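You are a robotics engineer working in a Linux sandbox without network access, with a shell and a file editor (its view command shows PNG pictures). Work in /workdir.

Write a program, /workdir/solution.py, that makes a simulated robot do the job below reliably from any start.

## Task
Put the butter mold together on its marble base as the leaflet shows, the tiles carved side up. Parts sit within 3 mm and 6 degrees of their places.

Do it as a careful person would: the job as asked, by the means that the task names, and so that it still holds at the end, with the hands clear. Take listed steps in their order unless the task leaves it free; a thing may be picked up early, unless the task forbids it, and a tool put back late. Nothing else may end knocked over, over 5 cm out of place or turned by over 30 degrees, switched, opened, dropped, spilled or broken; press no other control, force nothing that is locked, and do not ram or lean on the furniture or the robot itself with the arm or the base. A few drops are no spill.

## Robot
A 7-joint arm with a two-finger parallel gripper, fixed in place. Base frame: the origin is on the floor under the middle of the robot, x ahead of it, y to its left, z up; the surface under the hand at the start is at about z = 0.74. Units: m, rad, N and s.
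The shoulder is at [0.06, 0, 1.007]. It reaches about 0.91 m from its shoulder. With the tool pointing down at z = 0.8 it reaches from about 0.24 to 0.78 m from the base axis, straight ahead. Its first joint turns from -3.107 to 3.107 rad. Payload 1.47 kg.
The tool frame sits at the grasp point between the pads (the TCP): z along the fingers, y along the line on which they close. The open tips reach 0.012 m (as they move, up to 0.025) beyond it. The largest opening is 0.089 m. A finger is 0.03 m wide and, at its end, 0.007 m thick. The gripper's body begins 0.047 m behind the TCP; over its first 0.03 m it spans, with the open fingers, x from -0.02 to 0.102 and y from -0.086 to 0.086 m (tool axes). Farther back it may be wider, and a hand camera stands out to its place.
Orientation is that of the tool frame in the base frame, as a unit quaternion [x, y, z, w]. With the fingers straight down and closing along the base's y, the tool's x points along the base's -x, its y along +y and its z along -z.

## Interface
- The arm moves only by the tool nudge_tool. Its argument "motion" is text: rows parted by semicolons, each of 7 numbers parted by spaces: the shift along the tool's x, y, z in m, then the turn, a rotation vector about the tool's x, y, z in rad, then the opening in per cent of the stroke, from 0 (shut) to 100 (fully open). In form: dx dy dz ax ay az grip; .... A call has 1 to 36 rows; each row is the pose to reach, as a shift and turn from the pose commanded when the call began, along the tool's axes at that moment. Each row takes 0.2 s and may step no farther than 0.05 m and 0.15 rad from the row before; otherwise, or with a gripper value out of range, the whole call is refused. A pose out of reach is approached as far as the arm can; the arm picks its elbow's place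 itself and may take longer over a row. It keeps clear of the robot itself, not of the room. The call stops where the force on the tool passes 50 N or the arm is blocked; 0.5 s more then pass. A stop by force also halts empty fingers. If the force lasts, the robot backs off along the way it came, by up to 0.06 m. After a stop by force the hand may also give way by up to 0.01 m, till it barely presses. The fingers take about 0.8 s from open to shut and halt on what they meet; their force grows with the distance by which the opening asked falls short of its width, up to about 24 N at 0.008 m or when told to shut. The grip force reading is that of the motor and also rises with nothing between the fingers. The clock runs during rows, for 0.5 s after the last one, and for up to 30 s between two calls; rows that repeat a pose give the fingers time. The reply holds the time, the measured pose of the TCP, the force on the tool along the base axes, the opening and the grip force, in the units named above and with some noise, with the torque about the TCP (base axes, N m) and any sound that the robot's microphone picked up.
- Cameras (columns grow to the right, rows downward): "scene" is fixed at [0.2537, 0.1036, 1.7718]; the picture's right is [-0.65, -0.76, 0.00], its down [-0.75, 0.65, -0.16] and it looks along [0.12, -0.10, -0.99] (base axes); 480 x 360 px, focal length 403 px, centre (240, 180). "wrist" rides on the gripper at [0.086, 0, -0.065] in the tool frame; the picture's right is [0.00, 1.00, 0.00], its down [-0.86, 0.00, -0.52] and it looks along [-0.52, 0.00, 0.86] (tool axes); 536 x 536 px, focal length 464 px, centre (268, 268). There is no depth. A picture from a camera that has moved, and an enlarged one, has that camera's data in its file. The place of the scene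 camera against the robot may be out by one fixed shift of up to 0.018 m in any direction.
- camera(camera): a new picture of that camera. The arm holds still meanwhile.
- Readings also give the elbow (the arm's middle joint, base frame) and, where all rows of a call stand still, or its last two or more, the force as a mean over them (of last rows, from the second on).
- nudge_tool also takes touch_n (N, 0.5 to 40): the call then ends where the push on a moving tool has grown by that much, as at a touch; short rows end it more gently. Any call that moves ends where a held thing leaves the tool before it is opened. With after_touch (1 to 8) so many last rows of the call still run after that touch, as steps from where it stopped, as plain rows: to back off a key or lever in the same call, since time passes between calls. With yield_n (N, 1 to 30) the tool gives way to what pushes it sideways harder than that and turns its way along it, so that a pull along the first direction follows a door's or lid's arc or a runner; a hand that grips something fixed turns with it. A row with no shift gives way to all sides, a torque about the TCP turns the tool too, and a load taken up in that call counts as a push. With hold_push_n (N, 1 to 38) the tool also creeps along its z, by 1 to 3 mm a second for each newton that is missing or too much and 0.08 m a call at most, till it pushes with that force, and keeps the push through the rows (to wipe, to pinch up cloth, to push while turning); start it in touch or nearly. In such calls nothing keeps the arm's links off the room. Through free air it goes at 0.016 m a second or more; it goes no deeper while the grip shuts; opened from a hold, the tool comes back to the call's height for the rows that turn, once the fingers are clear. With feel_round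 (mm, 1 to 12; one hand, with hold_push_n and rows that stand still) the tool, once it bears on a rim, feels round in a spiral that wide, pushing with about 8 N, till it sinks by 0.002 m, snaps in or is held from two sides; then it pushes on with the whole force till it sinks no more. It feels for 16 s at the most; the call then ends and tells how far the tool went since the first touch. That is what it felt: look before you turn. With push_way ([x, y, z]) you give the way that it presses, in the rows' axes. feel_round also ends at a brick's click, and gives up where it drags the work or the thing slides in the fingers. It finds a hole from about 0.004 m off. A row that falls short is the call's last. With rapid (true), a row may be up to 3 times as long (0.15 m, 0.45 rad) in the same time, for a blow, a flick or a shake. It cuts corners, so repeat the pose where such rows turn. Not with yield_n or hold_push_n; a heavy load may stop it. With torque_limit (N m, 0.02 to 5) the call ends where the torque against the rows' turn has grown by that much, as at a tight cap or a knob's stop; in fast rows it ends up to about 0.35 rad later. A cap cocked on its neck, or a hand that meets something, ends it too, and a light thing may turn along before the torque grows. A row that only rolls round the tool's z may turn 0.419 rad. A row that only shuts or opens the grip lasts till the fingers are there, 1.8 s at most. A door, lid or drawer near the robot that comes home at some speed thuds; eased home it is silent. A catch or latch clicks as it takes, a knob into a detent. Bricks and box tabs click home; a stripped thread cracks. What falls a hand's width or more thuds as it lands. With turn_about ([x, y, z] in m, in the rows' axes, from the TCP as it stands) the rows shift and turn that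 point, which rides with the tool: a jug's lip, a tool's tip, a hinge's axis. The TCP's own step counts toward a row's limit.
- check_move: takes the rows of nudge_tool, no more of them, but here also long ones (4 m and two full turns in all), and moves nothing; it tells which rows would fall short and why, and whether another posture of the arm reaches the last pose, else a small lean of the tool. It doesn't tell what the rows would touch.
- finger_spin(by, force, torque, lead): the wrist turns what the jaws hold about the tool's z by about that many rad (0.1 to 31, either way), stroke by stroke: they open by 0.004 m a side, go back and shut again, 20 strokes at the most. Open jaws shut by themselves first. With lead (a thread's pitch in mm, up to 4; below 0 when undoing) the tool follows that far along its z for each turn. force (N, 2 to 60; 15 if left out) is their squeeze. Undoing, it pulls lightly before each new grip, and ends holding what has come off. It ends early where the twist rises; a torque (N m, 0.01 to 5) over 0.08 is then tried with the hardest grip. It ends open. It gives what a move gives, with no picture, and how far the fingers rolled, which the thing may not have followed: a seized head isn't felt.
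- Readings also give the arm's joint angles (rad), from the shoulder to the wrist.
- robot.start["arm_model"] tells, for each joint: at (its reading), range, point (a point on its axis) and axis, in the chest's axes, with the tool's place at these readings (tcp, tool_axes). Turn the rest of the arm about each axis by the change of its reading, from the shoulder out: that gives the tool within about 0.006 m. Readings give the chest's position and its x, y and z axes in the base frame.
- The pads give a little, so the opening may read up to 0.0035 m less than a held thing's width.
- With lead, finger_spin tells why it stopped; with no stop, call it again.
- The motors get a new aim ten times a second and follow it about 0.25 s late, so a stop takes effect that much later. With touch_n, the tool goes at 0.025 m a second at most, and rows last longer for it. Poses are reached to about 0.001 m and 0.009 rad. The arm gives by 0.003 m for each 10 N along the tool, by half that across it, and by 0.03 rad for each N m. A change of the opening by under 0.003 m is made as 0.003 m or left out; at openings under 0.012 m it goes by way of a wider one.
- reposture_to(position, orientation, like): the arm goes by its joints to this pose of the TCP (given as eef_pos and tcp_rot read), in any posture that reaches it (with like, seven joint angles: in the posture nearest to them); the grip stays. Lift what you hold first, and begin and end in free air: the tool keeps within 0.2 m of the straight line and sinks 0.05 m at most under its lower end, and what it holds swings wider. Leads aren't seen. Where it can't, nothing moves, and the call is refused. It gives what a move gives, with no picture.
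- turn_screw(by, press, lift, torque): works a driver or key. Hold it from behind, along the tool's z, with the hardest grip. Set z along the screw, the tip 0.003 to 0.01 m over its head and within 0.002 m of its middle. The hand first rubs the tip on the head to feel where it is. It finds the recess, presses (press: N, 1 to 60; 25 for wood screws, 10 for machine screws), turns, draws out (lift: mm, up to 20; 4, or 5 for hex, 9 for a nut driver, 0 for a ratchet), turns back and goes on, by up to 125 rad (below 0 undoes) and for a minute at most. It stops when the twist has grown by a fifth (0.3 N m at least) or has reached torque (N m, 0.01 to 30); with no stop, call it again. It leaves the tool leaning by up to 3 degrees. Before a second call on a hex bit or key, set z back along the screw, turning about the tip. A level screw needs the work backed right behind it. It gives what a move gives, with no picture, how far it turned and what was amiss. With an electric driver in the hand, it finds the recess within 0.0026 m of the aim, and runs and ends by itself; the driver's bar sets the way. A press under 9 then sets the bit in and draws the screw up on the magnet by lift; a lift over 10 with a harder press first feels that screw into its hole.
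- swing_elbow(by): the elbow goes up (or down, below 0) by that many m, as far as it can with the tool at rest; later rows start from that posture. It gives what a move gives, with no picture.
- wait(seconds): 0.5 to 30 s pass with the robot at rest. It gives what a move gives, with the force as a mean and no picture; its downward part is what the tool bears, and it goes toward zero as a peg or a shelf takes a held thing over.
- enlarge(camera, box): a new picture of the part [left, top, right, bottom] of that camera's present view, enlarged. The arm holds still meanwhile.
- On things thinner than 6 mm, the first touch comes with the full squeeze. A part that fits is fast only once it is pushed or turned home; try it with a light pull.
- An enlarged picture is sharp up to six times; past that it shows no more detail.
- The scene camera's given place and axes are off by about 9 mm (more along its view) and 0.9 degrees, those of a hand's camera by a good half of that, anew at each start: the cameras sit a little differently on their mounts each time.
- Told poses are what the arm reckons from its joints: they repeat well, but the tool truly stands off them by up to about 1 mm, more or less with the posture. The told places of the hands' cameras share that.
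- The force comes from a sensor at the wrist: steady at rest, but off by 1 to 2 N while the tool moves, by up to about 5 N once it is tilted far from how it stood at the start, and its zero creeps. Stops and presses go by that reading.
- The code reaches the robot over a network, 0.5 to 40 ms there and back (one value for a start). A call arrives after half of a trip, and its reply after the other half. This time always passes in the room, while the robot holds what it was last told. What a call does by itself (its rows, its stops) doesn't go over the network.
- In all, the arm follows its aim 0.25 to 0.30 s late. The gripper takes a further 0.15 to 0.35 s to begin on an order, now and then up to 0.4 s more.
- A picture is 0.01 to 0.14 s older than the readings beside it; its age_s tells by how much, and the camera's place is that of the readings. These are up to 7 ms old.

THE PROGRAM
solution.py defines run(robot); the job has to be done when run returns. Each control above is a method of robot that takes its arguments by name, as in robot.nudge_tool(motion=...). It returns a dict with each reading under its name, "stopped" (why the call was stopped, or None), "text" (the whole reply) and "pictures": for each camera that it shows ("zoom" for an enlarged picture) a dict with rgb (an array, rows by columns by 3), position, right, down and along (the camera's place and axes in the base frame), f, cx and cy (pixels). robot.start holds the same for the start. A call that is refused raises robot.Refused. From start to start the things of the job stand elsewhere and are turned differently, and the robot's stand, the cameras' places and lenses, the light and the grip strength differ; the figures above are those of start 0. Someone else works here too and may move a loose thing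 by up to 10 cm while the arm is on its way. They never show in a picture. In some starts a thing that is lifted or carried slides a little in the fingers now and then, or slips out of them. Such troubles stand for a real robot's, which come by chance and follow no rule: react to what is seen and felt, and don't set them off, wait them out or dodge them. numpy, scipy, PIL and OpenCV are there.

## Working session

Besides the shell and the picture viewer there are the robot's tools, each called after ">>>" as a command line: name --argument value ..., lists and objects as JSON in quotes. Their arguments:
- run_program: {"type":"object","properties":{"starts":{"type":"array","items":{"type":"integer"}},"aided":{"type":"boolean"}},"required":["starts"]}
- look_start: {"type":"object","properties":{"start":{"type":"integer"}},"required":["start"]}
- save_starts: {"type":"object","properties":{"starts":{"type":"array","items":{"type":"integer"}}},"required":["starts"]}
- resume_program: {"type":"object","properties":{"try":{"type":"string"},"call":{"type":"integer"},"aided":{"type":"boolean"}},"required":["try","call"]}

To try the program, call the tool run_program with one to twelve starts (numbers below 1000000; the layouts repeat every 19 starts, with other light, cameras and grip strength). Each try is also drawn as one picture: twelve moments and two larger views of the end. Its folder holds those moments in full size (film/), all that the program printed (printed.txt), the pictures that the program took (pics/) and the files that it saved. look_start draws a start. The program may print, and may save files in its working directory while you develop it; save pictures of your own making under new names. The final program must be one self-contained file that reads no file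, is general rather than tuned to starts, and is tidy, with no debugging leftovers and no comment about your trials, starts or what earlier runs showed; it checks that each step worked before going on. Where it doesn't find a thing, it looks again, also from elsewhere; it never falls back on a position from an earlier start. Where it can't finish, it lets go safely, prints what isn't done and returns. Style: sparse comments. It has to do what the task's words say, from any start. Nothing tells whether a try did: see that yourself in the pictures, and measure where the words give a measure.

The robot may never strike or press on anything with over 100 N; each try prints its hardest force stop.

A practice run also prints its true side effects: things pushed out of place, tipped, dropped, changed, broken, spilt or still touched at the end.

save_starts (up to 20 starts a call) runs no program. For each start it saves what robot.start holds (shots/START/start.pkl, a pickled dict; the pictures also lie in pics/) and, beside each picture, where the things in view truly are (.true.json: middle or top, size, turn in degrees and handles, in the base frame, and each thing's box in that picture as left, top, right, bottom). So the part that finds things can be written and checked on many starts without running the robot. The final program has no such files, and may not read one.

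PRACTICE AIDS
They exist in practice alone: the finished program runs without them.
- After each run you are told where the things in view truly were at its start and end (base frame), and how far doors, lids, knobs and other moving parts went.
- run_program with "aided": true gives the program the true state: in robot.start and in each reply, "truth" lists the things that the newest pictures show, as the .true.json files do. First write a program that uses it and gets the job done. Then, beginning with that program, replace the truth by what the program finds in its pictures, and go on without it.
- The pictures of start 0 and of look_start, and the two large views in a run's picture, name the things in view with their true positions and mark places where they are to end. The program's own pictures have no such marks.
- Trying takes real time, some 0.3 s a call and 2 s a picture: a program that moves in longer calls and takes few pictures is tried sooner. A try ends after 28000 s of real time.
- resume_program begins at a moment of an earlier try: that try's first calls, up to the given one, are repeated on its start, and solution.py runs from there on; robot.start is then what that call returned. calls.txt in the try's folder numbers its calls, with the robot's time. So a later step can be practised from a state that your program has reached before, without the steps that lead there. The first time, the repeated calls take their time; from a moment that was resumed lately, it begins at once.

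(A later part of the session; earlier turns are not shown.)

```bash
cd /workdir && cat src/35_find.py
```

```text
# ---------------------------------------------------------------- finding things

CELL = 2 * MM


class Chart:
    """What the pictures show on one level, as seen from straight above."""

    def __init__(self, views, z, middle, half, hiding=()):
        self.z, self.corner, n = z, np.asarray(middle)[:2] - half, int(2 * half / CELL)
        self.edges, self.count = np.zeros((n, n), np.complex64), np.zeros((n, n), np.float32)
        self.wood, self.light = np.ones((n, n), np.float32), np.zeros((n, n), np.float32)
        for view in views:
            K = np.array([[view.f, 0, view.middle[0]], [0, view.f, view.middle[1]], [0, 0, 1]])
            H = K @ inv(view.T)[:3] @ [[CELL, 0, self.corner[0]], [0, CELL, self.corner[1]], [0, 0, z], [0, 0, 1]]
            blur = max(0.35 * CELL * view.f / max(view.T[2, 3] - z, 0.08) - 0.4, 0.1)
            layers = (cv2.GaussianBlur(view.image, (0, 0), blur), view.wood, view.mask(hiding))
            image, wood, seen = (cv2.warpPerspective(m, H, (n, n), flags=cv2.INTER_LINEAR | cv2.WARP_INVERSE_MAP)
                                 for m in layers)
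            ahead = H[2, 0] * np.arange(n) + H[2, 1] * np.arange(n)[:, None] + H[2, 2] > 0.03
            seen = (cv2.erode(seen, np.ones((5, 5), np.uint8)) > 0) & ahead
            self.edges += edge_field(image) * seen
            self.light += image.mean(2) * seen
            self.wood = np.where(seen, np.minimum(self.wood, wood), self.wood)
            self.count += seen
        self.edges /= np.maximum(self.count, 1)
        self.light /= np.maximum(self.count, 1)
        self.wood *= self.count > 0

    def rectangles(self, size, where, wanted, wooden=True):
        """The best places (x, y, yaw) for a rectangle whose middle lies in the mask."""
        cells = np.argwhere(where)[:, ::-1]
        if not len(cells):
            return []
        hx, hy = np.array(size) / CELL / 2
        u, v = (np.linspace(-0.85, 0.85, int(np.clip(h / 1.5, 2, 10))) * h for h in (hx, hy))
        rings = [np.array([(a, b) for a in p for b in q]) for p, q in (
            (u, (-hy, hy)), ((-hx, hx), v), (u, (-0.4 * hy, 0.4 * hy)), (u, (-hy - 2.5, hy + 2.5)), ((-hx - 2.5, hx + 2.5), v))]
        share = min(hx, hy) / (hx + hy) * 0.6 + 0.2
        n, best, yaws = len(self.wood), np.full(len(cells), -9.0), np.zeros(len(cells))
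        edges, wood = self.edges.ravel(), self.wood.ravel()
        for yaw in np.linspace(0, np.pi, int(np.clip(3 * max(hx, hy), 36, 120)), endpoint=False):
            spots = [np.clip((cells @ (1, n))[:, None] + np.round(r @ rot(Z * yaw)[:2, :2].T).astype(int) @ (1, n), 0, n * n - 1)
                     for r in rings]
            along, across = ((edges[s].mean(1) * np.exp(-2j * yaw)).real for s in spots[:2])
            score = share * across - (1 - share) * along if hx >= hy else (1 - share) * across - share * along
            if wooden:
                inside, beside, beyond = (wood[s].mean(1) for s in spots[2:])
                score += inside - 0.25 * (beside + beyond)
            yaws, best = np.where(score > best, yaw, yaws), np.maximum(score, best)
        found = []
        while len(found) < wanted and best.max() > (0.75 if wooden else 0.12):
            i = best.argmax()
            found.append((*(self.corner + cells[i] * CELL), yaws[i]))
            best[np.linalg.norm(cells - cells[i], axis=1) < max(0.6 * max(hx, hy), 6)] = -9
        return found

    def border(self, angles, inside, where):
        """The nearest long straight edge around the given points: its length, outward normal and offset."""
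        cells = np.argwhere((np.abs(self.edges) > 0.08) & where)
        points, edges, lines = cells[:, ::-1] * CELL + self.corner, self.edges[tuple(cells.T)], []
        for angle in angles:
            normal = np.array([np.cos(angle), np.sin(angle), 0])
            first = (inside @ normal).max()
            weight = np.minimum(np.abs(edges), 0.25) * 2 * CELL * (np.cos(np.angle(edges) - 2 * angle) > 0.85)
            counts = np.histogram(points @ normal[:2] - first, 300, (0, 300 * CELL), weights=weight)[0]
            lines.append((np.convolve(counts, (0.5, 1, 0.5), "same"), normal, first + (np.arange(300) + 0.5) * CELL))
        lengths, normal, offsets = max(lines, key=lambda line: line[0].max())
        i = np.argmax(lengths >= 0.6 * lengths.max())
        i += lengths[i:i + 3].argmax()
        return lengths[i], normal, offsets[i]


def seen_in(body, views, blockers=(), most=5):
    """The pictures that show most of a body."""
    corners = apply(body.T, box_corners(np.array([[body.shape.lo, body.shape.hi]]))[0])
    worth = np.array([v.shows(corners).mean() ** 2 / np.linalg.norm(v.T[:3, 3] - body.centre) ** 0.5
                      * (v.shows(corners).mean() > 0.3) for v in views])
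    return [views[i] for i in np.argsort(-worth)[:most] if worth[i] > 0]


def woodiness(body, views, blockers=()):
    """How much of the body's picture is wood, and how much of its near surroundings."""
    inner, outer = [np.zeros(0)], [np.zeros(0)]
    for view in views:
        points, uv, normal = view.outline([body], blockers)
        eye, bare = apply(inv(body.T), view.T[:3, 3]), view.mask(blockers)
        step = (np.linalg.norm(points - view.T[:3, 3], axis=1, keepdims=True) / view.f
                * (normal @ view.T[:3, :2].T))
        for sign in (-1, 1):
            covered = body.shape.hides(eye, eye + 2 * (apply(inv(body.T), points + 3 * sign * step) - eye))
            inner.append(sample(view.wood, uv + 3 * sign * normal)[covered])
            outer.append(sample(view.wood * bare, uv + 3 * sign * normal)[~covered])
    return [w.mean() if len(w) else 0.5 for w in map(np.concatenate, (inner, outer))]


def settle(body, views, blockers=(), slack=0.004, loose=False):
    """Fits a body to the pictures, at its height and tilt unless loose; returns it and how well it fits."""
    arm = max(body.shape.hi[0], 0.03)
    tilt, height = (0.15, 0.006) if loose else (0.006, 0.001)
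    fit = Fit([body], views, pose(body.centre), [0.01, 0.01, height, tilt, tilt, 0.15], blockers,
              [slack, slack, 0, 0, 0, min(slack / arm, 0.25)] if slack else None, (6.0, 4.0) * loose + (3.0, 2.0, 1.4, 1.2))
    body = moved([body], fit.D)[0]
    inner, outer = woodiness(body, views, blockers)
    return body, (fit.support - 1.5 * max(0.85 - inner, 0) - 0.2 * outer) * min(fit.count / 60, 1)


def roughness(tile, view, sign, blockers):
    """How strongly the middle of a tile's upper or lower face is patterned; None where it cannot be seen."""
    u = np.linspace(-0.014, 0.014, 36)
    points = apply(tile.T, [(x, y, 0.008 + sign * 0.008) for x in u for y in u])
    seen = view.shows(points, blockers)
    if seen.mean() < 0.4 or sign * unit(view.T[:3, 3] - tile.centre) @ tile.T[:3, 2] < 0.25:
        return None
    patch = np.log(sample(view.image, view.project(points))[:, 0] + 15).reshape(len(u), -1)
    return np.percentile(np.abs(cv2.GaussianBlur(patch, (0, 0), 0.6) - cv2.GaussianBlur(patch, (0, 0), 2.5)).ravel()[seen], 92)


def carved_side_out(tile, views, blockers):
    """The tile's pose with its z pointing out of the carved face."""
    for view, sign in product(views, (1, -1)):
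        pattern = roughness(tile, view, sign, blockers)
        if pattern is not None:
            return tile.T if (pattern > 0.055) == (sign > 0) else tile.T @ spun("tile", X)
    return tile.T


def find_base(views, table):
    best, top = (0.0, None), table + SLAB_TOP * MM
    for view in views:
        axis = view.T[:3, 2]
        chart = Chart([view], top, view.T[:3, 3] + axis * (top - view.T[2, 3]) / axis[2], 0.36)
        around = cv2.morphologyEx(cv2.medianBlur(chart.light, 5), cv2.MORPH_CLOSE, np.ones((35, 35), np.uint8))
        sunken = (chart.light < 0.92 * around) & (chart.light > 0.3 * around) & (chart.wood < 0.5)
        where = cv2.erode(sunken.astype(np.uint8), np.ones((11, 11), np.uint8))
        for x, y, yaw in chart.rectangles((0.136, 0.042), where, 3, wooden=False):
            base = Body("base", upright(x, y, table, yaw))
            fit = Fit([base], [view], shifted(base.T, Z * SLAB_TOP * MM), [0.02, 0.02, 0.01, 0.015, 0.015, 0.1],
                      reach=[0.008, 0.008, 0, 0, 0, 0.06])
            T = fit.D @ base.T
            if fit.support * min(fit.count / 450, 1) > best[0]:
                best = fit.support * min(fit.count / 450, 1), Body("base", upright(T[0, 3], T[1, 3], table, heading(T)))
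    return best[1] if best[0] > 0.55 else None


def find_holder(views, table, middle, half, known, least=0.4):
    chart = Chart(views, table + 0.016, middle, half, known)
    where = cv2.erode((cv2.blur(chart.wood, (25, 25)) > 0.55).astype(np.uint8), np.ones((3, 3), np.uint8))
    options = []
    for (x, y, yaw), turn in product(chart.rectangles((0.24, 0.08), where & (chart.count >= 2), 4), (0, np.pi)):
        holder = Body("holder", upright(x, y, table, yaw + turn))
        chosen = seen_in(holder, views)
        holder.T = search([holder], chosen, holder.T, [0.09, 0.008, 0, 0, 0, 0.06], known) @ holder.T
        options.append(settle(holder, seen_in(holder, views), known))
    holder, quality = max(options, key=lambda r: r[1], default=(None, 0))
    return holder if quality > least else None


def in_slot(board, holder):
    return bool(np.all(np.abs(apply(inv(holder.T), board.centre) - (0.04, 0, 0.029)) < (0.065, 0.04, 0.004)))


def overlap(a, b):
    """Whether two bodies would reach into one another."""
    for p, q in ((a, b), (b, a)):
        points = apply(inv(q.T) @ p.T, p.shape.inner_points(2.4 * MM))[:, None]
        if ((points > q.shape.bulk[:, 0] + MM) & (points < q.shape.bulk[:, 1] - MM)).all(2).any():
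            return True
    return False


def footing(body, others, table):
    """1 if the body could rest as it is on the table and the others, 0.5 if it merely touches them, else 0."""
    points = np.r_[apply(body.T, body.shape.points), body.corners.reshape(-1, 3)]
    gaps = points[:, 2] - table
    for other in others:
        local = apply(inv(other.T), points)[:, None]
        outside = np.maximum(np.maximum(other.shape.boxes[:, 0] - local, local - other.shape.boxes[:, 1]), 0)
        gaps = np.minimum(gaps, np.linalg.norm(outside, axis=2).min(1))
    feet = (points[gaps < 0.003, :2] / MM).astype(np.float32)
    if not len(feet) or gaps.min() < -0.004:
        return 0
    return 1 if cv2.pointPolygonTest(cv2.convexHull(feet), tuple(body.centre[:2] / MM), True) > -5 else 0.5


def find(kind, number, views, level, middle, half, known):
    """Candidates for parts of a kind that stand upright on a level, each with how well it fits."""
    shape = SHAPES[kind]
    top = shape.bulk[shape.bulk[:, 1, 2] > shape.hi[2] - MM]
    size = (top[:, 1].max(0) - top[:, 0].min(0))[:2]
    chart = Chart(views, level + shape.hi[2] - 0.5 * MM, middle, half, [b for b in known if b.kind not in ("holder", "base")])
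    core = max(int(0.5 * size.min() / CELL), 1)
    where = cv2.erode((chart.wood > 0.5).astype(np.uint8), np.ones((core, core), np.uint8))
    where &= cv2.dilate((np.abs(chart.edges) > 0.35).astype(np.uint8), np.ones((int(size.min() / CELL) + 5,) * 2, np.uint8))
    found = []
    for x, y, yaw in chart.rectangles(size, where & (chart.count >= min(2, len(views))), number + 4):
        options = [Body(kind, upright(x, y, level, yaw + turn)) for turn in ((0, np.pi) if kind == "side" else (0,))]
        chosen = seen_in(options[0], views)
        if chosen:
            found.append(max((settle(b, chosen, known) for b in options), key=lambda r: r[1]))
    return found


@lru_cache(None)
def attitudes(kind):
    """Rotations, some 7 mm apart at the part's ends, that cover all the ways in which it can look."""
    count, seen = int(np.ceil(np.pi / 2 * SHAPES[kind].hi[0] / 0.007)), {}
    count = max(count, 6)
    for yaw, pitch, roll in product(range(4 * count), range(-count, count + 1), range(24)):
        R = rot(Z * yaw * np.pi / 2 / count) @ rot(Y * pitch * np.pi / 2 / count) @ rot(X * roll * np.pi / 12)
        if abs(R[2, 0]) * SHAPES[kind].hi[0] < 0.036:
            seen.setdefault(min(tuple(np.round(R @ S[:3, :3] * 40 + 0.123).ravel()) for S in SYMMETRIES[kind]), R)
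    return list(seen.values())


class Hull:
    """The space over the table that shows as wood in every picture and that the known bodies do not fill."""

    VOXEL, PAD = 4 * MM, 30

    def __init__(self, views, floor, middle, half, known):
        self.views, self.known = views, known
        self.corner = np.r_[middle[:2] - half, floor.level - 0.5 * self.VOXEL]
        size = (int(2 * half / self.VOXEL),) * 2 + (33,)
        cells = np.indices(size, np.int16).reshape(3, -1).T
        cells, votes = cells[floor.at(floor.off, self.points(cells)) < 0.04], 0
        for view in views:
            wood = cv2.dilate((cv2.blur(view.wood, (3, 3)) > 0.4).astype(np.uint8), disc(4))
            state = np.pad(np.where(view.mask([]), 2 * wood, 1), 1, constant_values=1)
            uv = np.clip(view.project(self.points(cells)) + 1.5, 0, view.size + 1).astype(int)
            state = state[uv[:, 1], uv[:, 0]]
            cells, votes = cells[state > 0], (votes + state // 2)[state > 0]
        cells = cells[votes >= 2]
        for body in known:
            points = apply(inv(body.T), self.points(cells))[:, None]
            cells = cells[~((points > body.shape.bulk[:, 0] + MM) & (points < body.shape.bulk[:, 1] - MM)).all(2).any(1)]
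        self.filled = np.zeros(np.add(size, 2 * self.PAD), bool)
        self.filled[tuple(cells.T + self.PAD)] = True
        self.corner -= self.PAD * self.VOXEL
        self.edges = {view: self.strange_edges(view) for view in views}

    def points(self, cells):
        return cells * self.VOXEL + self.corner

    def strange_edges(self, view):
        """The picture's edges without those of the known bodies."""
        explained = np.zeros(view.image.shape[:2], np.uint8)
        for uv, normal in zip(*view.outline(self.known)[1:]):
            ends = np.round(uv + np.outer((-2.5, 2.5), (-normal[1], normal[0]))).astype(int)
            cv2.line(explained, *map(tuple, ends.tolist()), 1, 4)
        return direction_bins(edge_field(view.image) * (1 - explained) * view.mask([]), 3)

    def placements(self, kind):
        """For each lump and attitude, the origins with which the part fits in and has most edges nearby."""
        shape, labels, strides = SHAPES[kind], label(self.filled)[0], np.array(self.filled.strides)
        probes, rim = (np.random.default_rng(0).permutation(points)[:24] for points in (shape.inner_points(3 * MM), shape.points))
        edginess = np.zeros(self.filled.shape, np.float32)
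        for lump in np.flatnonzero(np.bincount(labels.ravel())[1:] > 80) + 1:
            cells = np.argwhere(labels == lump)
            views = seen_in(Body(kind, pose(self.points(cells).mean(0))), self.views, most=4)
            edginess[tuple(cells.T)] = sum(sample(self.edges[v].max(0), v.project(self.points(cells))) for v in views) / max(len(views), 2)
            for R in attitudes(kind):
                inner, outer = (np.round((points - probes[0]) @ R.T / self.VOXEL).astype(int) @ strides for points in (probes, rim))
                index, misses = cells @ strides, 0
                for chunk in np.split(inner, (6, 12)):
                    misses = misses + (~self.filled.take(index[:, None] + chunk, mode="clip")).sum(1)
                    index, misses = index[misses < 3], misses[misses < 3]
                if len(index):
                    score = edginess.take(index[:, None] + outer, mode="clip").mean(1) - 0.02 * misses
                    best = np.transpose(np.unravel_index(index[np.argsort(-score)[:60]], self.filled.shape))
                    yield score.max(), R, self.points(best) - R @ probes[0], views

    def find(self, kind):
        """Parts of a kind in any pose, each with how well it fits."""
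        ranked = []
        for _, R, origins, views in sorted(self.placements(kind), key=lambda p: -p[0])[:1500]:
            body, score = Body(kind, pose(origins[0], R)), np.zeros(len(origins))
            for view in views:
                points, _, normal = view.outline([body])
                pick = slice(None, None, len(points) // 40 + 1)
                if len(points) >= 10:
                    uv = np.clip(view.project(origins[:, None] + points[pick] - origins[0]) + 0.5, 0, view.size - 1).astype(int)
                    score += self.edges[view][direction_of(normal[pick]), uv[..., 1], uv[..., 0]].mean(1) / max(len(views), 2)
            ranked.append((score.max(), Body(kind, pose(origins[score.argmax()], R))))
        return [settle(body, seen_in(body, self.views), self.known, 0, True) for _, body in sorted(ranked, key=lambda r: -r[0])[:40]]


class Floor:
    """The bare table around the base. Its near edge is open, a table's end may be at a wall, and whatever else
    is not bare may be something that stands up, like the leaflet."""

    def __init__(self, views, table, base, bodies):
        chart = Chart(views, table, base.centre, 0.7, bodies)
        self.corner, self.level = chart.corner, table
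        edges = np.hypot(*(cv2.GaussianBlur(m.copy(), (0, 0), 1.2) for m in (chart.edges.real, chart.edges.imag)))
        covered = np.zeros(edges.shape, np.uint8)
        for corners in (c for body in bodies for c in body.corners):
            cv2.fillConvexPoly(covered, cv2.convexHull(self.cells(corners)), 1)
        rough = (edges > 0.17) | (chart.wood > 0.5) | ((chart.count == 0) & (cv2.dilate(covered, disc(12)) == 0))
        plain = (~rough | (cv2.dilate(covered, disc(6)) > 0)).astype(np.uint8)
        labels = cv2.connectedComponents(cv2.morphologyEx(plain, cv2.MORPH_OPEN, disc(6)))[1]
        bare = np.isin(labels, labels[covered > 0]) & (labels > 0)

        inside, places = np.array([b.centre for b in bodies]), np.indices(bare.shape)[::-1].transpose(1, 2, 0) * CELL + self.corner
        _, front, edge = chart.border(bearing(base.centre) + np.radians(np.arange(120, 240, 0.5)), inside, True)
        ends = [chart.border(np.arctan2(front[1], front[0]) + np.radians(turn + np.linspace(-1, 1, 5)), inside, places @ front[:2] < edge)
                for turn in (90, -90)]
        self.walls = [(normal, offset) for length, normal, offset in ends if length > 0.25]
        self.off = np.max([places @ normal[:2] - offset for normal, offset in self.walls + [(front, edge)]], 0)
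        taken = (~bare & (self.off < -0.012)).astype(np.uint8)
        _, labels, stats, _ = cv2.connectedComponentsWithStats(taken)
        taken &= (stats[labels, cv2.CC_STAT_AREA] > 100) & np.isin(labels, labels[cv2.dilate(covered, disc(22)) == 0])
        self.free = (taken == 0) & (self.off < -0.005)
        outside, inside = (cv2.distanceTransform(m, cv2.DIST_L2, 5) for m in (taken, 1 - taken))
        self.depth = (outside - inside) * CELL

    def cells(self, points):
        return np.round((points[..., :2] - self.corner) / CELL).astype(np.int32)

    def at(self, chart, points):
        cells = np.clip(self.cells(points), 0, len(chart) - 1)
        return chart[cells[..., 1], cells[..., 0]]
```

```bash
cd /workdir && cat src/40_arm.py src/45_plan.py
```

```text
# ---------------------------------------------------------------- arm

STROKE = 0.0889
GIVE = 0.0003
SHOULDER = np.array([0.06, 0.0])


def hand(p, yaw, lean=0.0):
    """Tool pose with the fingers down, x along yaw, the tips swung towards x by lean."""
    c, s = np.cos(yaw), np.sin(yaw)
    return pose(p, np.array([[c, s, 0], [s, -c, 0], [0, 0, -1.0]]) @ rot(Y * lean))


def hand_yaw(T):
    return np.arctan2(T[..., 1, 0] + T[..., 0, 1], T[..., 0, 0] - T[..., 1, 1])


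def hand_lean(T):
    return np.arctan2(T[..., 2, 0], -T[..., 2, 2])


def bearing(p):
    return np.arctan2(p[..., 1] - SHOULDER[1], p[..., 0] - SHOULDER[0])


def radius_of(p):
    return np.linalg.norm(p[..., :2] - SHOULDER, axis=-1)


def wrist_of(T):
    return T[..., :3, 3] - 0.27 * T[..., :3, 2]


def polar(angle, radius, z):
    return np.array([SHOULDER[0] + radius * np.cos(angle), SHOULDER[1] + radius * np.sin(angle), z])


class Arm:
    """Keeps track of the commanded pose and turns poses in the base frame into rows."""

    def __init__(self, robot):
        self.robot, self.reading, self.opening = robot, robot.start, STROKE
        self.aim = self.measured()
        model = robot.start["arm_model"]
        chest = np.array(robot.start["chest position"])
        self.q0, self.limits = np.array(model["at"]), np.array(model["range"])
        self.pivots, self.axes = np.array(model["point"]) + chest, unit(np.array(model["axis"]))
        self.tool0 = pose(model["tcp"] + chest, nearest_rotation(np.array(model["tool_axes"]).T))

    def measured(self):
        return pose(self.reading["eef_pos"], Rotation.from_quat(self.reading["tcp_rot"]).as_matrix())

    @property
    def width(self):
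        return self.reading["grip_width"]

    @property
    def force(self):
        return np.array(self.reading["force"])

    def forward(self, q):
        T, axes, pivots = np.eye(4), [], []
        for axis, pivot, angle in zip(self.axes, self.pivots, q - self.q0):
            axes.append(T[:3, :3] @ axis)
            pivots.append(apply(T, pivot))
            R = rot(axis * angle)
            T = T @ pose(pivot - R @ pivot, R)
        T = T @ self.tool0
        return T, np.vstack([np.cross(axes, T[:3, 3] - pivots).T, np.array(axes).T]), np.array(pivots)

    def joints(self, T):
        """Elbow-up joint angles for a tool pose, or None where it is out of reach."""
        angle = bearing(T[:3, 3] - 0.15 * T[:3, 2])
        q = np.array([angle, 0.3, 0.0, 1.9, 0.0, 0.9, wrap(angle - hand_yaw(T))])
        free = [0, 1, 3, 4, 5, 6]
        for _ in range(30):
            now, J, _ = self.forward(q)
            error = np.r_[T[:3, 3] - now[:3, 3], rotvec(T[:3, :3] @ now[:3, :3].T)]
            if np.abs(error).max() < 3e-4:
                q[6] = wrap(q[6])
                return q if np.all((q > self.limits[:, 0]) & (q < self.limits[:, 1])) else None
            J = J[:, free]
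            step = J.T @ np.linalg.solve(J @ J.T + 2e-5 * np.eye(6), error)
            q[free] += step * min(1, 0.4 / np.abs(step).max())
        return None

    def strain(self, T):
        """By how much a pose turns the wrist towards flipping over or folding against the forearm."""
        q = self.joints(T)
        return np.inf if q is None else max(0.25 - q[5], q[5] - 1.9, abs(q[4]) - 1.7, 0)

    def send(self, path, **options):
        """Run through the poses; returns why the arm stopped early, or None."""
        percent = np.clip(100 * self.opening / STROKE, 0, 100)
        for i in range(0, len(path), 36):
            part = path[i:i + 36]
            rows = (" ".join("%.6f" % v for v in untwist(inv(self.aim) @ T)) + " %.1f" % percent for T in part)
            self.reading = self.robot.nudge_tool(motion="; ".join(rows), **options)
            self.aim = part[-1]
            if self.reading["stopped"]:
                self.aim = self.measured()
                return self.reading["stopped"]
        return None

    def between(self, A, B, step):
        d = untwist(inv(A) @ B)
        count = int(max(np.linalg.norm(d[:3]) / step, np.linalg.norm(d[3:]) / 0.142)) + 1
        return [A @ twist(d * k / count) for k in range(1, count + 1)]

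    def reposture(self, q):
        self.reading = self.robot.reposture_to(position=self.aim[:3, 3].tolist(), like=q.tolist(),
                                               orientation=Rotation.from_matrix(self.aim[:3, :3]).as_quat().tolist())
        self.resume()

    def resume(self):
        """In free air: takes the measured pose for the commanded one where the two have drifted apart."""
        drift = untwist(inv(self.aim) @ self.measured())
        if np.linalg.norm(drift[:3]) > 0.0015 or np.linalg.norm(drift[3:]) > 0.012:
            self.aim = self.measured()

    def unload(self, free):
        """Comes up by as much as the arm has given under its push."""
        self.aim = shifted(self.measured(), -Z * GIVE * max(self.force[2] - free, 0))
        self.send([shifted(self.aim, Z * np.round(GIVE * max(self.force[2] - free, 0) / MM) * MM)] * 2)

    def aim_for(self, want, now, point=np.zeros(3)):
        """The pose to command, in steps that the motors can make, to bring a point of the tool from now to want."""
        turn = rotvec(want[:3, :3] @ now[:3, :3].T)
        R = rot(np.where(np.abs(turn) > 0.0062, turn, 0))
        step = apply(want, point) - R @ now[:3, :3] @ point - now[:3, 3]
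        step = np.where(np.abs(step) > 0.58 * MM, np.round(step / MM) * MM, 0)
        return pose(self.aim[:3, 3] + step, R @ self.aim[:3, :3])

    def sweep(self, A, B, dip, straighten):
        """Poses along an arc about the shoulder, drawn in by dip midway, the wrist turning the way that its joint allows."""
        a0, a1 = bearing(A[:3, 3]), bearing(B[:3, 3])
        y0, y1 = hand_yaw(A), hand_yaw(B)
        q = self.joints(B)
        roll = wrap(a1 - y1) if q is None else q[6]
        turn = a1 - a0 - roll + self.reading["joint angles"][6]
        turn += wrap(y1 - y0 - turn)
        t0, t1 = (rotvec(hand(0, y)[:3, :3].T @ T[:3, :3]) for y, T in ((y0, A), (y1, B)))
        r0, r1 = radius_of(A[:3, 3]), radius_of(B[:3, 3])
        length = np.linalg.norm([(a1 - a0) * max(r0, r1), abs(r1 - r0) + np.pi * dip, B[2, 3] - A[2, 3]])
        bend = np.linalg.norm(t0) + np.linalg.norm(t1) if straighten else np.linalg.norm(t1 - t0)
        count = int(max(length / 0.04, (abs(turn) + bend) * (1.5 if dip else 1) / 0.14)) + 1
        path = []
        for u in np.arange(1, count + 1) / count:
            r, v = r0 + (r1 - r0) * u, u * u * (3 - 2 * u) if dip else u
            p = polar(a0 + (a1 - a0) * u, max(r - dip * np.sin(np.pi * u), min(r, 0.32)), A[2, 3] + (B[2, 3] - A[2, 3]) * u)
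            tilt = t0 * max(1 - 3 * u, 0) + t1 * max(3 * u - 2, 0) if straighten else t0 + (t1 - t0) * v
            path.append(hand(p, y0 + turn * v) @ pose(R=rot(tilt)))
        return path

    def grip(self, opening):
        self.opening = opening
        self.send([self.aim])



# ---------------------------------------------------------------- planning grasps

PICK_SPARES, RELEASE_SPARE = (0.016, 0.009), 0.008
FAIR, EXTRA_LEG = 2.6, 1.5


def pinches(kind):
    """The boxes of a part that the pads can take between them, each with the axis on which they close."""
    shape = SHAPES[kind]
    if kind == "clamp":
        return [(shape.boxes[0], 0), (shape.boxes[0], 1), (np.array([[-20, -6, 18], [20, 6, 30]]) * MM, 2)]
    if kind == "presser":
        return [(shape.boxes[3], 1), (shape.boxes[1], 1), (np.array([[-67, -8, 0], [67, 8, 58]]) * MM, 2)]
    return [(np.array([shape.lo, shape.hi]), axis) for axis in range(3) if shape.hi[axis] - shape.lo[axis] < 0.07]


def transformed(poses, points):
    return points @ poses[:, :3, :3].transpose(0, 2, 1) + poses[:, None, :3, 3]


@lru_cache(None)
def hand_points(width, spare, boxes=None):
    """Points on the front and the flanks of the space that the hand takes up as it opens by spare."""
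    shut, wide = hand_shape(width).boxes[:boxes], hand_shape(width + spare).boxes[:boxes]
    points = []
    for i, (lo, hi) in enumerate(zip(np.minimum(shut[:, 0], wide[:, 0]), np.maximum(shut[:, 1], wide[:, 1]))):
        step = 0.005 if i < 4 else 0.009 if i < 6 else 0.014 if i < 10 else 0.04
        grid = np.stack(np.meshgrid(*[np.linspace(a, b, int((b - a) / step) + 2) for a, b in zip(lo, hi)]), -1).reshape(-1, 3)
        points.append(grid[(grid[:, 2] == hi[2]) | ((grid[:, 0] == lo[0]) | (grid[:, 0] == hi[0])) & (boxes is None)])
    return np.concatenate(points).astype(np.float32)


@lru_cache(None)
def grips(kind):
    """For each width: tool poses in the part's frame, their costs, and which of them are much alike."""
    shape, sets = SHAPES[kind], []
    for (lo, hi), axis in pinches(kind):
        middle, half, width = (lo + hi) / 2, (hi - lo) / 2, hi[axis] - lo[axis]
        tip, plane = tip_reach(width), [k for k in range(3) if k != axis]
        steps = [np.array([i for i in range(-64, 65) if abs(i) < h / MM + 16 and (abs(i) > h / MM - 14 or i % 8 == 0)]) * MM
                 for h in half[plane]]
        offsets = np.array(list(product(*steps)))
        pad = np.array(list(product(np.linspace(-14, 14, 15), np.linspace(-7.5, 7.5, 8)))) * MM
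        near = [(x, y * (width / 2 + 0.005), tip - z) for x in (-0.015, 0, 0.015) for y in (-1, 1) for z in (0, 0.012, 0.024)]
        near += [(x, 0, z) for x, z in ((-0.012, tip - 0.054), (0.012, tip - 0.054), (-0.028, -0.043), (0.028, -0.043),
                                        (0.07, -0.056), (0.092, -0.056), (0.116, -0.056), (-0.056, -0.08))]
        most = np.prod(np.minimum(np.sort(2 * half[plane]), (0.016, 0.03))) / 0.016 / 0.03
        found = []
        for n, (sign, angle) in enumerate(product((-1, 1), np.arange(24) * np.pi / 12)):
            y, z = np.eye(3)[axis] * sign, np.array([np.cos(angle), np.sin(angle)]) @ np.eye(3)[plane]
            R = np.c_[np.cross(y, z), y, z]
            depth = (half[plane] - np.abs(offsets[:, None] + pad @ R[plane][:, ::2].T)).min(2)
            cover = np.clip(depth / 0.002 + 0.5, 0, 1).mean(1)
            at, cover = offsets[cover > 0.04], cover[cover > 0.04]
            poses = np.repeat(pose(middle - (tip - 0.0085) * z, R)[None], len(at), 0)
            poses[:, plane, 3] += at
            points = transformed(poses, np.array(near))[:, :, None]
            keep = ~((points > shape.boxes[:, 0] - MM) & (points < shape.boxes[:, 1] + MM)).all(3).any((1, 2))
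            lever = np.abs(at @ np.eye(3)[plane, 0]) / (0.05 if half[0] > 0.03 or kind == "presser" else 0.025)
            share = np.minimum(cover / most, 1)
            cost = 2 * (1 - share) ** 2 + 12 * np.maximum(0.35 - share, 0) + lever ** 2 + 0.3 * (1 - most) + 2 * width
            cost += 3 * np.maximum(-at @ z[plane] - half[plane] @ np.abs(z[plane]) + 0.012, 0)
            found.append([m[keep] for m in (poses.astype(np.float32), cost, n * 10000 + np.round(at / 0.009) @ (100, 1))])
        sets.append((round(width, 4), *map(np.concatenate, zip(*found))))
    return sets


@lru_cache(None)
def turns_needed(kind):
    """For each way of lying: the first way that looks the same, and how many quarter turns bring it upright."""
    alike = {up: min(list(UP).index(up_side(R @ S[:3, :3])) for S in SYMMETRIES[kind]) for up, R in UP.items()}
    count = {up: 0 for up in UP if alike[up] == 0}
    for level, up, to in product(range(3), UP, UP):
        if count.get(to) == level and any(abs(np.cross(UP[up][2], UP[to][2])[axis]) > 0.9 for _, axis in pinches(kind)):
            count.setdefault(up, level + 1)
    return {up: (list(UP)[alike[up]], count[up]) for up in UP}


class Relief:
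    """The heights of what stands around a place, widened a little."""

    def __init__(self, bodies, table, middle):
        self.corner, self.height = middle[:2] - 0.3, np.full((600, 600), table - MM, np.float32)
        for corners in sorted((c for b in bodies for c in b.slices()), key=lambda c: c[:, 2].max()):
            hull = cv2.convexHull(np.round((corners[:, :2] - self.corner) / MM * 8).astype(np.int32))
            cv2.fillConvexPoly(self.height, hull, float(corners[:, 2].max()), shift=3)
        self.height = cv2.dilate(self.height, disc(2))

    def clearance(self, points):
        cells = np.clip((points[..., :2] - self.corner) / MM + 0.5, 0, 599).astype(np.int32)
        return points[..., 2] - self.height[cells[..., 1], cells[..., 0]]


class Plan:
    """Take the part at grip (the tool in its frame) and bring it to goal: a seat, or a spot on the table."""

    def __init__(self, cost=np.inf, grip=None, width=0.0, spare=0.0, goal=None, turn=None, seating=False):
        self.cost, self.grip, self.width, self.spare = cost, grip, width, spare
        self.goal, self.turn, self.seating = goal, turn, seating

    def __lt__(self, other):
        return self.cost < other.cost


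class Planner:
    def __init__(self, arm, floor):
        self.arm, self.floor, self.table, self.failed = arm, floor, floor.level, []

    def overhang(self, points):
        """How far the points reach into a wall, or over other things by more than their height allows."""
        excess = self.floor.at(self.floor.depth, points) - np.minimum(0.42 * (points[..., 2] - self.table), 0.04)
        for normal, offset in self.floor.walls:
            excess = np.maximum(excess, points @ normal - offset)
        return np.maximum(excess.max(-1), 0)

    def stand(self, tools, points, relief, leaning):
        """What it costs to have these points of the hand at the poses; infinite where they would touch something."""
        cost, lean = np.full(len(tools), np.inf), hand_lean(tools)
        ok = (np.abs(tools[:, 2, 1]) < 0.55) & (lean > -0.6) & (lean < 1.35) & (radius_of(wrist_of(tools)) < 0.76)
        ok &= (tools[:, 2, :3] @ points[::7].T).min(1) + tools[:, 2, 3] > self.table - MM
        if ok.any():
            points = transformed(tools[ok], points)
            room = relief.clearance(points).min(1)
            cost[ok] = np.where(room < 1.1 * MM, np.inf, leaning * (lean[ok] / 0.45) ** 2 + 0.1 * (lean[ok] < -0.1) + 4 * tools[ok, 2, 1] ** 2
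                                + 0.2 * np.clip(1 - room / 0.004, 0, 1) + np.sqrt(self.overhang(points[:, ::2]) / 0.003))
        return cost

    def posture(self, tool):
        """What it costs the arm to reach a pose and to rise from it."""
        q, above = self.arm.joints(tool), self.arm.joints(shifted(tool, 0.04 * Z))
        if q is None or above is None or abs(q[6]) > 2.75 or min(q[3], above[3]) < 0.42:
            return np.inf
        wrist = self.arm.forward(q)[2][5] + 0.055 * np.array([X, -X, Y, -Y, -Z])
        if wrist[:, 2].min() < self.table + 0.07 or q[5] < 0.2 or above[5] > 1.85 or abs(q[4]) > 1.75:
            return np.inf
        return 3 * max(abs(q[6]) - 2.2, 0) ** 2 + 4 * max(0.8 - q[3], 0) ** 2 + 4 * max(q[3] - 2.9, 0) + self.overhang(wrist) / 0.01

    def picks(self, kind, start, others):
        """The grasps with which the fingertips are free where the part lies, with their costs so far."""
        here, sets = Relief(others, self.table, start[:3, 3]), []
        for (width, poses, cost, group), (i, spare) in product(grips(kind), enumerate(PICK_SPARES)):
            tools = start.astype(np.float32) @ poses
            tips = self.stand(tools, hand_points(width, spare, 2), here, 0.12)
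            order = np.argsort(cost + tips)[:np.isfinite(tips).sum()]
            order = order[np.argsort(group[order], kind="stable")]
            first = np.unique(group[order], return_index=True, return_inverse=True)
            whole = self.stand(tools[order[first[1]]], hand_points(width, spare), here, 0.12)
            total = (cost + tips)[order] + (whole - tips[order[first[1]]])[first[2]] + 0.3 * i
            for T in self.failed:
                gap = np.abs(tools[order] - T)
                total += (gap[:, :3, 3].max(1) < 0.012) & (gap[:, :3, :3].max((1, 2)) < 0.15)
            order, total = order[np.isfinite(total)], total[np.isfinite(total)]
            sets.append((width, spare, poses[order], total, group[order]))
        return sets

    def carry(self, kind, start, picks, goal, others, seating):
        """The best single grasp that takes a part from start to goal, or to a pose that looks the same."""
        there, leaning, options = Relief(others, self.table, goal[:3, 3]), 1.4 if seating else 0.1, []
        for (width, spare, poses, cost, group), turn in product(picks, SYMMETRIES[kind]):
            tools = (goal @ inv(turn)).astype(np.float32) @ poses
            total = cost + self.stand(tools, hand_points(width, RELEASE_SPARE, 2), there, leaning)
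            order = np.argsort(total)[:np.isfinite(total).sum()]
            order = order[np.unique(group[order], return_index=True)[1]]
            total = cost[order] + self.stand(tools[order], hand_points(width, RELEASE_SPARE), there, leaning)
            options += [Plan(c, pose(poses[i][:3, 3], nearest_rotation(poses[i][:3, :3].astype(float))), width, spare, goal, turn, seating)
                        for c, i in zip(total, order) if np.isfinite(c)]
        best, known = Plan(), {}
        for plan in sorted(options):
            for tool in (start @ plan.grip, goal @ inv(plan.turn) @ plan.grip):
                key = tuple(np.round(tool[:3] * (30, 30, 30, 25)).ravel())
                if plan.cost < best.cost:
                    known[key] = known[key] if key in known else self.posture(tool)
                    plan.cost += known[key]
            best = min(best, plan)
        return best

    def spots(self, kind, up, near, others):
        """Free places on the table for a part that lies one way, the roomiest for each heading."""
        rest = lying(kind, up)
        lo, hi = (f(apply(rest, box_corners(SHAPES[kind].boxes)), axis=(0, 1)) for f in (np.min, np.max))
        outline = np.array(list(product(*[np.linspace(a, b, int((b - a) / 0.012) + 2) for a, b in zip(lo[:2], hi[:2])], [0])))
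        taken = (~self.floor.free).astype(np.uint8)
        for corners in (c for b in others for c in b.corners):
            cv2.fillConvexPoly(taken, cv2.convexHull(self.floor.cells(corners)), 1)
        room = cv2.distanceTransform(1 - taken, cv2.DIST_L2, 5) * CELL
        places = np.c_[np.argwhere(room[::5, ::5] > 0.025)[:, ::-1] * 5 * CELL + self.floor.corner]
        places = np.c_[places, np.full(len(places), self.table)]
        for yaw in np.arange(12) * np.pi / 6 if len(places) else ():
            free = self.floor.at(room, places[:, None] + outline @ rot(Z * yaw).T).min(1)
            merit = (np.minimum(free, 0.07) - 0.25 * np.maximum(np.abs(radius_of(places) - 0.52) - 0.06, 0)
                     - 0.03 * np.linalg.norm(places - near, axis=1) - (free < 0.02))
            if merit.max() > -0.5:
                yield upright(*places[merit.argmax()], yaw) @ rest

    def way(self, kind, start, goal, others, legs):
        """The first move of a good way to the seat, over the table if need be, at the cost of the whole way."""
        picks, ways = self.picks(kind, start, others), turns_needed(kind)
        best, (now, needed) = self.carry(kind, start, picks, goal, others, True), ways[up_side(start)]
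        for turns in range(max(needed - 1, 0), needed + 1):
            if best.cost < FAIR + 5 * (needed + turns) or legs <= max(turns, 1):
                break
            ups = [now] if turns == needed else {up for up, count in ways.values() if count == turns and (kind, up) != ("clamp", "+x")}
            firsts = [self.carry(kind, start, picks, spot, others, False) for up in ups for spot in self.spots(kind, up, goal[:3, 3], others)]
            for plan in sorted(firsts)[:5]:
                if plan.cost + EXTRA_LEG < best.cost:
                    rest = self.way(kind, plan.goal, goal, others, legs - 1).cost
                    plan.cost += EXTRA_LEG + rest
                    best = min(best, plan)
                    if rest < 1.5 + 6 * turns:
                        break
        return best
```

```bash
cd /workdir && cat src/50_bench.py
```

```text
# ---------------------------------------------------------------- keeping track of the bench

TABLE = 0.74
SLOT_FLOOR = 0.005
NAMES = {"tile": "carved tile", "side": "grooved side", "end": "end board", "divider": "thin divider",
         "clamp": "pinned clamp", "presser": "triple presser"}


def note(*words):
    pass


class Stuck(Exception):
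    """The job cannot go on."""


class Slipped(Exception):
    """The part has left the fingers."""


class Bench:
    """What stands where, and the moves and pictures that tell it."""

    def __init__(self, robot):
        self.robot, self.arm, self.lens = robot, Arm(robot), Lens()
        self.table, self.base, self.holder, self.parts, self.planner = TABLE, None, None, [], None
        self.held, self.hold, self.grasp, self.held_width = None, None, None, 0.0
        self.headroom = 0.058

    def bodies(self, *but):
        return [b for b in [self.base, self.holder] + self.parts if b and b is not self.held and b not in but]

    def mold(self):
        return [self.base] + [p for p in self.parts if p.seat is not None]

    def seat_pose(self, kind, index):
        return self.base.T @ seat_on_base(kind, index)

    def open_seats(self, kind):
        return [i for i in range(len(STEPS[kind][0])) if not any(p.kind == kind and p.seat == i for p in self.parts)]

    def missing(self, kind):
        return len(STEPS[kind][0]) - sum(p.kind == kind for p in self.parts)

    # ---- moving

    def move(self, path, **options):
        stop = self.arm.send(path, **options)
        if stop and "as was asked" not in stop and "feel_round" not in options:
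            note("  stopped:", stop[:200], self.arm.force, self.arm.width * 1000)
        if self.held and self.arm.width < max(self.held_width - 0.005, 0.0015):
            raise Slipped
        return stop

    def line(self, T, step, **options):
        return self.move(self.arm.between(self.arm.aim, T, step), **options)

    def envelope(self, T):
        """Corner points of the hand and of what it holds."""
        points = box_corners(hand_shape(max(self.arm.opening, self.arm.width)).boxes).reshape(-1, 3)
        if self.held:
            points = np.r_[points, Body(self.held.kind, self.hold).corners.reshape(-1, 3)]
        return apply(T, points)

    def lifted(self, T):
        """The pose raised clear of all that stands on the table, and drawn in if it is out of reach."""
        top = max([b.corners[..., 2].max() for b in self.bodies()] + [self.table + self.headroom])
        T = shifted(T, Z * max(top + 0.022 - self.envelope(T)[:, 2].min(), 0))
        for _ in range(12):
            q = self.arm.joints(T)
            if q is not None and q[3] > 0.35 or radius_of(T[:3, 3]) < 0.5:
                break
            T = shifted(T, -0.01 * rot(Z * bearing(T[:3, 3]))[:, 0])
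        return T

    def rise(self, height=0.0):
        """The way straight up, by that much at least, until the hand and its load are clear."""
        start = self.arm.aim
        clear = self.lifted(shifted(start, Z * height))
        if clear[2, 3] - start[2, 3] < MM:
            return []
        above = shifted(start, Z * min(clear[2, 3] - start[2, 3], 0.04))
        return self.arm.between(start, above, 0.015) + self.arm.between(above, clear, 0.025)

    def off_walls(self, T, margin):
        for normal, offset in self.planner.floor.walls if self.planner else ():
            T = shifted(T, -normal * max((self.envelope(T) @ normal).max() - offset + margin, 0))
        return T

    def raise_elbow(self):
        """Brings the arm back into its usual posture where it has wandered from it."""
        now, back = np.array(self.arm.reading["joint angles"]), self.arm.aim
        usual = self.arm.joints(back)
        if usual is None or abs(now[2]) < 0.5 and abs(now[4] - usual[4]) < 1.2:
            return
        roomy = self.off_walls(shifted(back, 0.04 * Z), 0.05)
        if abs(now[4] - usual[4]) > 1.6:
            place = polar(bearing(back[:3, 3]), 0.45, max(back[2, 3], self.table + 0.25))
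            roomy = self.off_walls(self.lifted(hand(place, hand_yaw(back))), 0.2)
            note("  FLIPPED", now, usual)
        if self.arm.strain(roomy) == 0:
            self.line(roomy, 0.03)
            try:
                self.arm.reposture(self.arm.joints(roomy))
            except self.robot.Refused as why:
                note("  REFUSED", why)
            note("  elbow", now, np.array(self.arm.reading["joint angles"]))
            self.move(self.arm.between(self.arm.aim, back, 0.03) + [back])

    def travel(self, T):
        """Rises, swings over and ends at or above the pose; returns what stopped the hand, if anything."""
        path = self.rise() or [self.arm.aim]
        A, B = path[-1], self.lifted(T)
        low, options = min(self.envelope(P)[:, 2].min() for P in (A, B)), []
        for dip, straighten in product((0, 0.05, 0.1, 0.18), (False, True)):
            swing = [self.off_walls(shifted(P, Z * max(low - self.envelope(P)[:, 2].min(), 0)), 0.012)
                     for P in self.arm.sweep(A, B, dip, straighten)]
            overhang = max(self.planner.overhang(self.envelope(P)) for P in swing) if self.planner else 0
            strain = min(max(map(self.arm.strain, swing[::2])), 0.5)
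            options.append((overhang + 0.04 * strain + 0.03 * dip + 0.001 * straighten, overhang, swing))
            if options[-1][0] < 0.004:
                break
        cost, overhang, swing = min(options, key=lambda o: o[0])
        for P in swing:
            path += self.arm.between(path[-1], P, 0.046)
        note("  risky travel", round(cost, 3), round(overhang, 3)) if cost > 0.01 else None
        stop = self.move(path + path[-1:], **({"touch_n": 12} if overhang > 0.01 else {}))
        if not stop:
            self.raise_elbow()
            if np.linalg.norm((B - path[-1])[:3, 3]) > MM:
                stop = self.line(B, 0.005, touch_n=5)
        self.arm.resume()
        return stop

    # ---- looking

    def look(self):
        view = View(self.robot.camera(camera="wrist")["pictures"]["wrist"], self.lens, self.arm.width)
        self.lens.note(inv(self.arm.measured()) @ view.told)
        return view

    def facing(self, target, yaw, lean, distance):
        """The tool pose from which the camera looks at a point."""
        camera = hand((0, 0, 0), yaw, lean) @ self.lens.mount
        return hand(target - distance * camera[:3, 2] - camera[:3, 3], yaw, lean)

    def can_stand(self, T):
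        return self.arm.strain(T) == 0 and not (self.planner and self.planner.overhang(self.envelope(T)) > 0)

    def tour(self, poses):
        views = []
        if not self.held:
            self.travel(self.arm.aim) if self.rise() else None
            self.arm.opening = STROKE
        for T in filter(self.can_stand, poses):
            self.travel(T)
            views.append(self.look())
        return views

    def overview(self, shift):
        """Pictures of the whole workplace: the far part, then the near part."""
        scene = self.robot.start["pictures"]["scene"]
        eye, axis = np.array(scene["position"]), np.array(scene["along"])
        middle = bearing(eye + axis * (self.table - eye[2]) / axis[2]) + shift
        way = 1 if bearing(self.arm.aim[:3, 3]) < middle else -1
        rows = [(a, 0.34, 0.36, 0.85) for a in (-0.8, -0.4, 0, 0.4, 0.8)] + [(a, 0.3, 0.32, 0.4) for a in (0.78, 0.26, -0.26, -0.78)]
        return self.tour(hand(polar(middle + way * a, radius, self.table + z), middle + way * a, lean) for a, radius, z, lean in rows)

    def around(self, target, distance, count=4, twist=0.0):
        """Pictures of a place from sides as far apart as the arm and the room allow."""
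        stands = [(turn, self.facing(target, bearing(target) + turn, lean, distance)) for turn, lean in
                  product(twist + np.array([0, 0.4, -0.4, 0.8, -0.8, 1.3, -1.3, 1.8, -1.8, 2.3, -2.3]), (0.1, -0.15, 0.45, 0.8))]
        stands = [(turn, T) for turn, T in stands if radius_of(wrist_of(T)) > 0.2 and self.can_stand(T)]
        rays, chosen = np.array([T[:3, :3] @ self.lens.mount[:3, 2] for _, T in stands]), [0] * bool(stands)
        while len(chosen) < min(count, len(stands)):
            chosen.append((rays @ rays[chosen].T).max(1).argmin())
        way = 1 if wrap(hand_yaw(self.arm.aim) - bearing(target)) < 0 else -1
        return self.tour(stands[i][1] for i in sorted(chosen, key=lambda i: way * stands[i][0]))

    def survey(self):
        """Finds the base, calibrates the camera on it, and finds the parts."""
        for shift in (0, 0.2, -0.2):
            self.base, views = None, self.overview(shift)
            self.lens.balance(views[:5])
            self.base = find_base(views[:5], self.table) or find_base(views[5:], self.table)
            if self.base:
                top, poses = self.base.T[:3, 3] + Z * SLAB_TOP * MM, []
                way = 1 if bearing(self.arm.aim[:3, 3]) < bearing(top) else -1
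                for turn, lean, distance, ahead in ((2.1, 0.2, 0.3, 0), (1.4, 0.85, 0.46, 0.12), (0.6, 0.2, 0.3, 0), (0, 0.75, 0.46, 0.08),
                                                    (-0.6, 0.2, 0.3, 0), (-1.4, 0.85, 0.46, 0.12), (-2.1, 0.2, 0.3, 0)):
                    yaw = bearing(top) + way * turn
                    poses.append(self.facing(top + ahead * rot(Z * yaw)[:, 0], yaw, lean, distance))
                views += self.tour(poses)
                if calibrate(self.lens, self.base, views):
                    self.table = self.base.T[2, 3]
                    if self.fit_mold(views[-1]):
                        break
        else:
            raise Stuck("the marble base was not found")
        note("lens", untwist(self.lens.error) * 1000, self.base.T[:3, 3] * 1000)
        for kind in ("side", "presser", "end", "divider", "tile", "clamp"):
            if kind == "end":
                self.holder = find_holder(views, self.table, self.base.centre, 0.6, self.bodies())
            if kind not in ("end", "divider"):
                self.adopt(find(kind, self.missing(kind), views, self.table, self.base.centre, 0.6, self.bodies()))
            elif self.holder:
                self.adopt(find(kind, 4, views, self.table + SLOT_FLOOR, self.holder.centre, 0.14, self.bodies()))
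        self.planner = Planner(self.arm, Floor(views, self.table, self.base, self.bodies()))

    def adopt(self, found, least=0.45):
        for body, quality in sorted(found, key=lambda r: -r[1]):
            if quality > least and self.missing(body.kind) and not any(overlap(body, b) for b in self.bodies()):
                self.parts.append(body)
                note("  found", body.kind, body.centre * 1000, "up", body.T[2, :3], round(quality, 2))

    def squared(self, body, quality, views):
        """The body laid flat on the table, the holder or the slab, if it fits about as well that way."""
        for level in (0, SLOT_FLOOR, 0.016, SLAB_TOP * MM):
            flat = Body(body.kind, at_rest(body, self.table + level))
            if np.abs(flat.corners - body.corners).max() < 0.004:
                flat, fit = settle(flat, views, self.bodies(body), 0)
                if fit > quality - 0.08:
                    return flat, max(fit, quality) + 0.02
        return body, quality

    def pick_out(self, kind, views, middle, half):
        """Looks in the pictures for loose parts of a kind, whichever way they lie and on whatever."""
        found = []
        for body, quality in Hull(views, self.planner.floor, middle, half, self.bodies()).find(kind):
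            if quality > 0.4:
                near = seen_in(body, views)
                body, quality = self.squared(body, quality, near)
                if kind == "tile":
                    body.T = carved_side_out(body, near, self.bodies())
                found.append((body, quality - 0.6 * (1 - footing(body, self.bodies(), self.table))))
        return found

    def hunt(self, kind, near=None):
        """Looks for missing parts of a kind: near a place, then everywhere, then both again from other sides."""
        found = []
        for stage, least in enumerate((0.72, 0.68, 0.55, 0.45)):
            local = stage % 2 == 0
            if not self.missing(kind) or local and near is None:
                continue
            note("  hunt", kind, stage, near)
            if local:
                middle = np.r_[near[:2], self.table + 0.02]
                views = self.around(middle, 0.33 - 0.03 * stage, 4 + stage // 2, 0.1 * stage)
            else:
                middle = self.base.centre
                views = self.overview(0.2 * (stage - 2)) + self.around(middle, 0.42, 3)
            if not local or self.holder and np.linalg.norm(self.holder.centre - middle) < 0.22:
                self.follow_holder(views, middle, 0.3 if local else 0.6)
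            found += self.pick_out(kind, views, middle, 0.2 if local else 0.6)
            self.adopt(found, least)

    def follow_holder(self, views, middle, half):
        """Finds the holder anew if it no longer fits where it stood; the boards in it go along."""
        old, others = self.holder, self.bodies(self.holder)
        fit = settle(old, seen_in(old, views), others)[1] if old and seen_in(old, views) else 0
        if fit < 0.6:
            boards = [p for p in self.parts if old and p.kind in ("end", "divider") and in_slot(p, old)]
            new = find_holder(views, self.table, middle, half, [b for b in others if b not in boards], max(fit + 0.15, 0.4))
            if new:
                note("  holder moved", new.centre * 1000, round(fit, 2))
                for board in boards:
                    board.T = new.T @ inv(old.T) @ board.T
                self.holder = new

    def lose(self, part):
        usual = self.headroom
        self.headroom = max(np.ptp(part.corners[..., 2]), usual)
        self.parts.remove(part)
        self.hunt(part.kind, part.centre)
        self.headroom = usual

    # ---- fitting

    def place_mold(self, T):
        self.base.T = upright(*apply(T, 0.04 * Z) - 0.04 * Z, heading(T))
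        for part in self.mold()[1:]:
            part.T = self.seat_pose(part.kind, part.seat)

    def fit_mold(self, view):
        """Updates the pose of the base and of all that is seated on it; False if it is not there."""
        self.place_mold(shifted(self.base.T, Z * (self.table - self.base.T[2, 3]) / 2))
        mold = self.mold()
        blockers = self.bodies(*mold) + ([Body(self.held.kind, view.tool @ self.hold)] if self.held else [])
        fits = [Fit(mold, [view], shifted(self.base.T, 0.04 * Z), [0.005, 0.005, 0.0007, 0.002, 0.002, 0.03], blockers, reach)
                for reach in (None, [0.009, 0.009, 0, 0, 0, 0.05])]
        fit = fits[int(fits[1].support > fits[0].support + 0.03)]
        if np.abs(fit.twist[:3]).max() > MM or fit.support < 0.65:
            note("  mold", fit.twist * 1000, round(fit.support, 2), fit.count)
        if fit.support < 0.42 or fit.count < 40:
            return False
        self.place_mold(fit.D @ self.base.T)
        return True

    def find_mold(self):
        """Looks for the base again, by the last part seated on it if there is one."""
        for distance in (0.36, 0.44):
            views, mold = self.around(self.base.centre, distance, 3), self.mold()
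            last = max(mold, key=lambda b: (b.kind == "side", b.kind == "tile"))
            if last is self.base:
                guesses = [b.T @ S for b in [find_base(views, self.table)] if b for S in (np.eye(4), upright(0, 0, 0, np.pi))]
            else:
                found = find(last.kind, 3, views, last.T[2, 3], self.base.centre, 0.26, [])
                guesses = [b.T @ S @ inv(inv(self.base.T) @ last.T) for b, _ in found[:4] for S in SYMMETRIES[last.kind]]
            moves = [T @ inv(self.base.T) for T in guesses + [self.base.T] if T[2, 2] > 0.9 and T[:3, 0] @ self.base.T[:3, 0] > 0]
            fits = [(Fit(moved(mold, D), views, D @ shifted(self.base.T, 0.04 * Z), [0.005, 0.005, 0.001, 0.002, 0.002, 0.05],
                         reach=[0.005, 0.005, 0, 0, 0, 0.05]), D) for D in moves]
            fit, D = max(fits, key=lambda r: r[0].support * min(r[0].count / 300, 1))
            note("  find mold", untwist(fit.D @ D), fit.support, fit.count)
            if fit.support > 0.5 and fit.count > 150:
                return self.place_mold(fit.D @ D @ self.base.T)
        raise Stuck("the marble base is no longer to be seen")

    def fit_between_pads(self, body, view, starts, sigma, reach, blockers=()):
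        """The best fit, with its merit, of a pinched part that may be shifted and turned in the plane of the pads."""
        pads, options = upright(*apply(view.tool, 0.017 * Z), hand_yaw(view.tool)), []
        for sunk in starts:
            fit = Fit(moved([body], pose(-sunk * Z)), [view], pads, sigma, blockers, reach)
            D = fit.D @ pose(-sunk * Z)
            merit = 0.55 * fit.cross_support + 0.45 * fit.support - 0.5 * (1 - woodiness(moved([body], D)[0], [view], blockers)[0])
            fit.twist = untwist(inv(pads) @ D @ pads)
            options.append((merit - 8 * abs(fit.twist[0]) - 0.1 * np.tanh(abs(fit.twist[4]) / 0.04), inv(view.tool) @ D @ body.T, fit))
        return max(options, key=lambda o: o[0])

    def fit_hold(self, view):
        """Updates the held part's pose in the hand, which is as it was grasped unless it has plainly slid."""
        body = Body(self.held.kind, view.tool @ self.grasp)
        merit, self.hold, fit = max((self.fit_between_pads(body, view, [0], [0.0007, 0.0004, 0.0005, 0.004, 0.006, 0.005], reach)
                                     for reach in (None, [0, 0.001, 0, 0, 0, 0])), key=lambda o: o[0])
        if fit.cross_support < 0.75:
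            wide = max((self.fit_between_pads(body, view, np.arange(-4, 25, 4) * MM, [x, 0.0003, 0.003, 0.003, turn / 2 + 0.01, 0.003],
                                              [x, 0, 0.002, 0, turn, 0]) for x, turn in ((0.001, 0), (0.007, 0), (0.005, 0.35))), key=lambda o: o[0])
            if fit.cross_support < 0.5 or wide[0] > merit + 0.15:
                note("  hold", round(merit, 2), round(fit.cross_support, 2), "wide", wide[2].twist * 1000, round(wide[0], 2), round(wide[2].cross_support, 2))
            if wide[0] > merit + 0.15:
                merit, self.grasp, self.hold = wide[0], wide[1], wide[1]
        return merit
```

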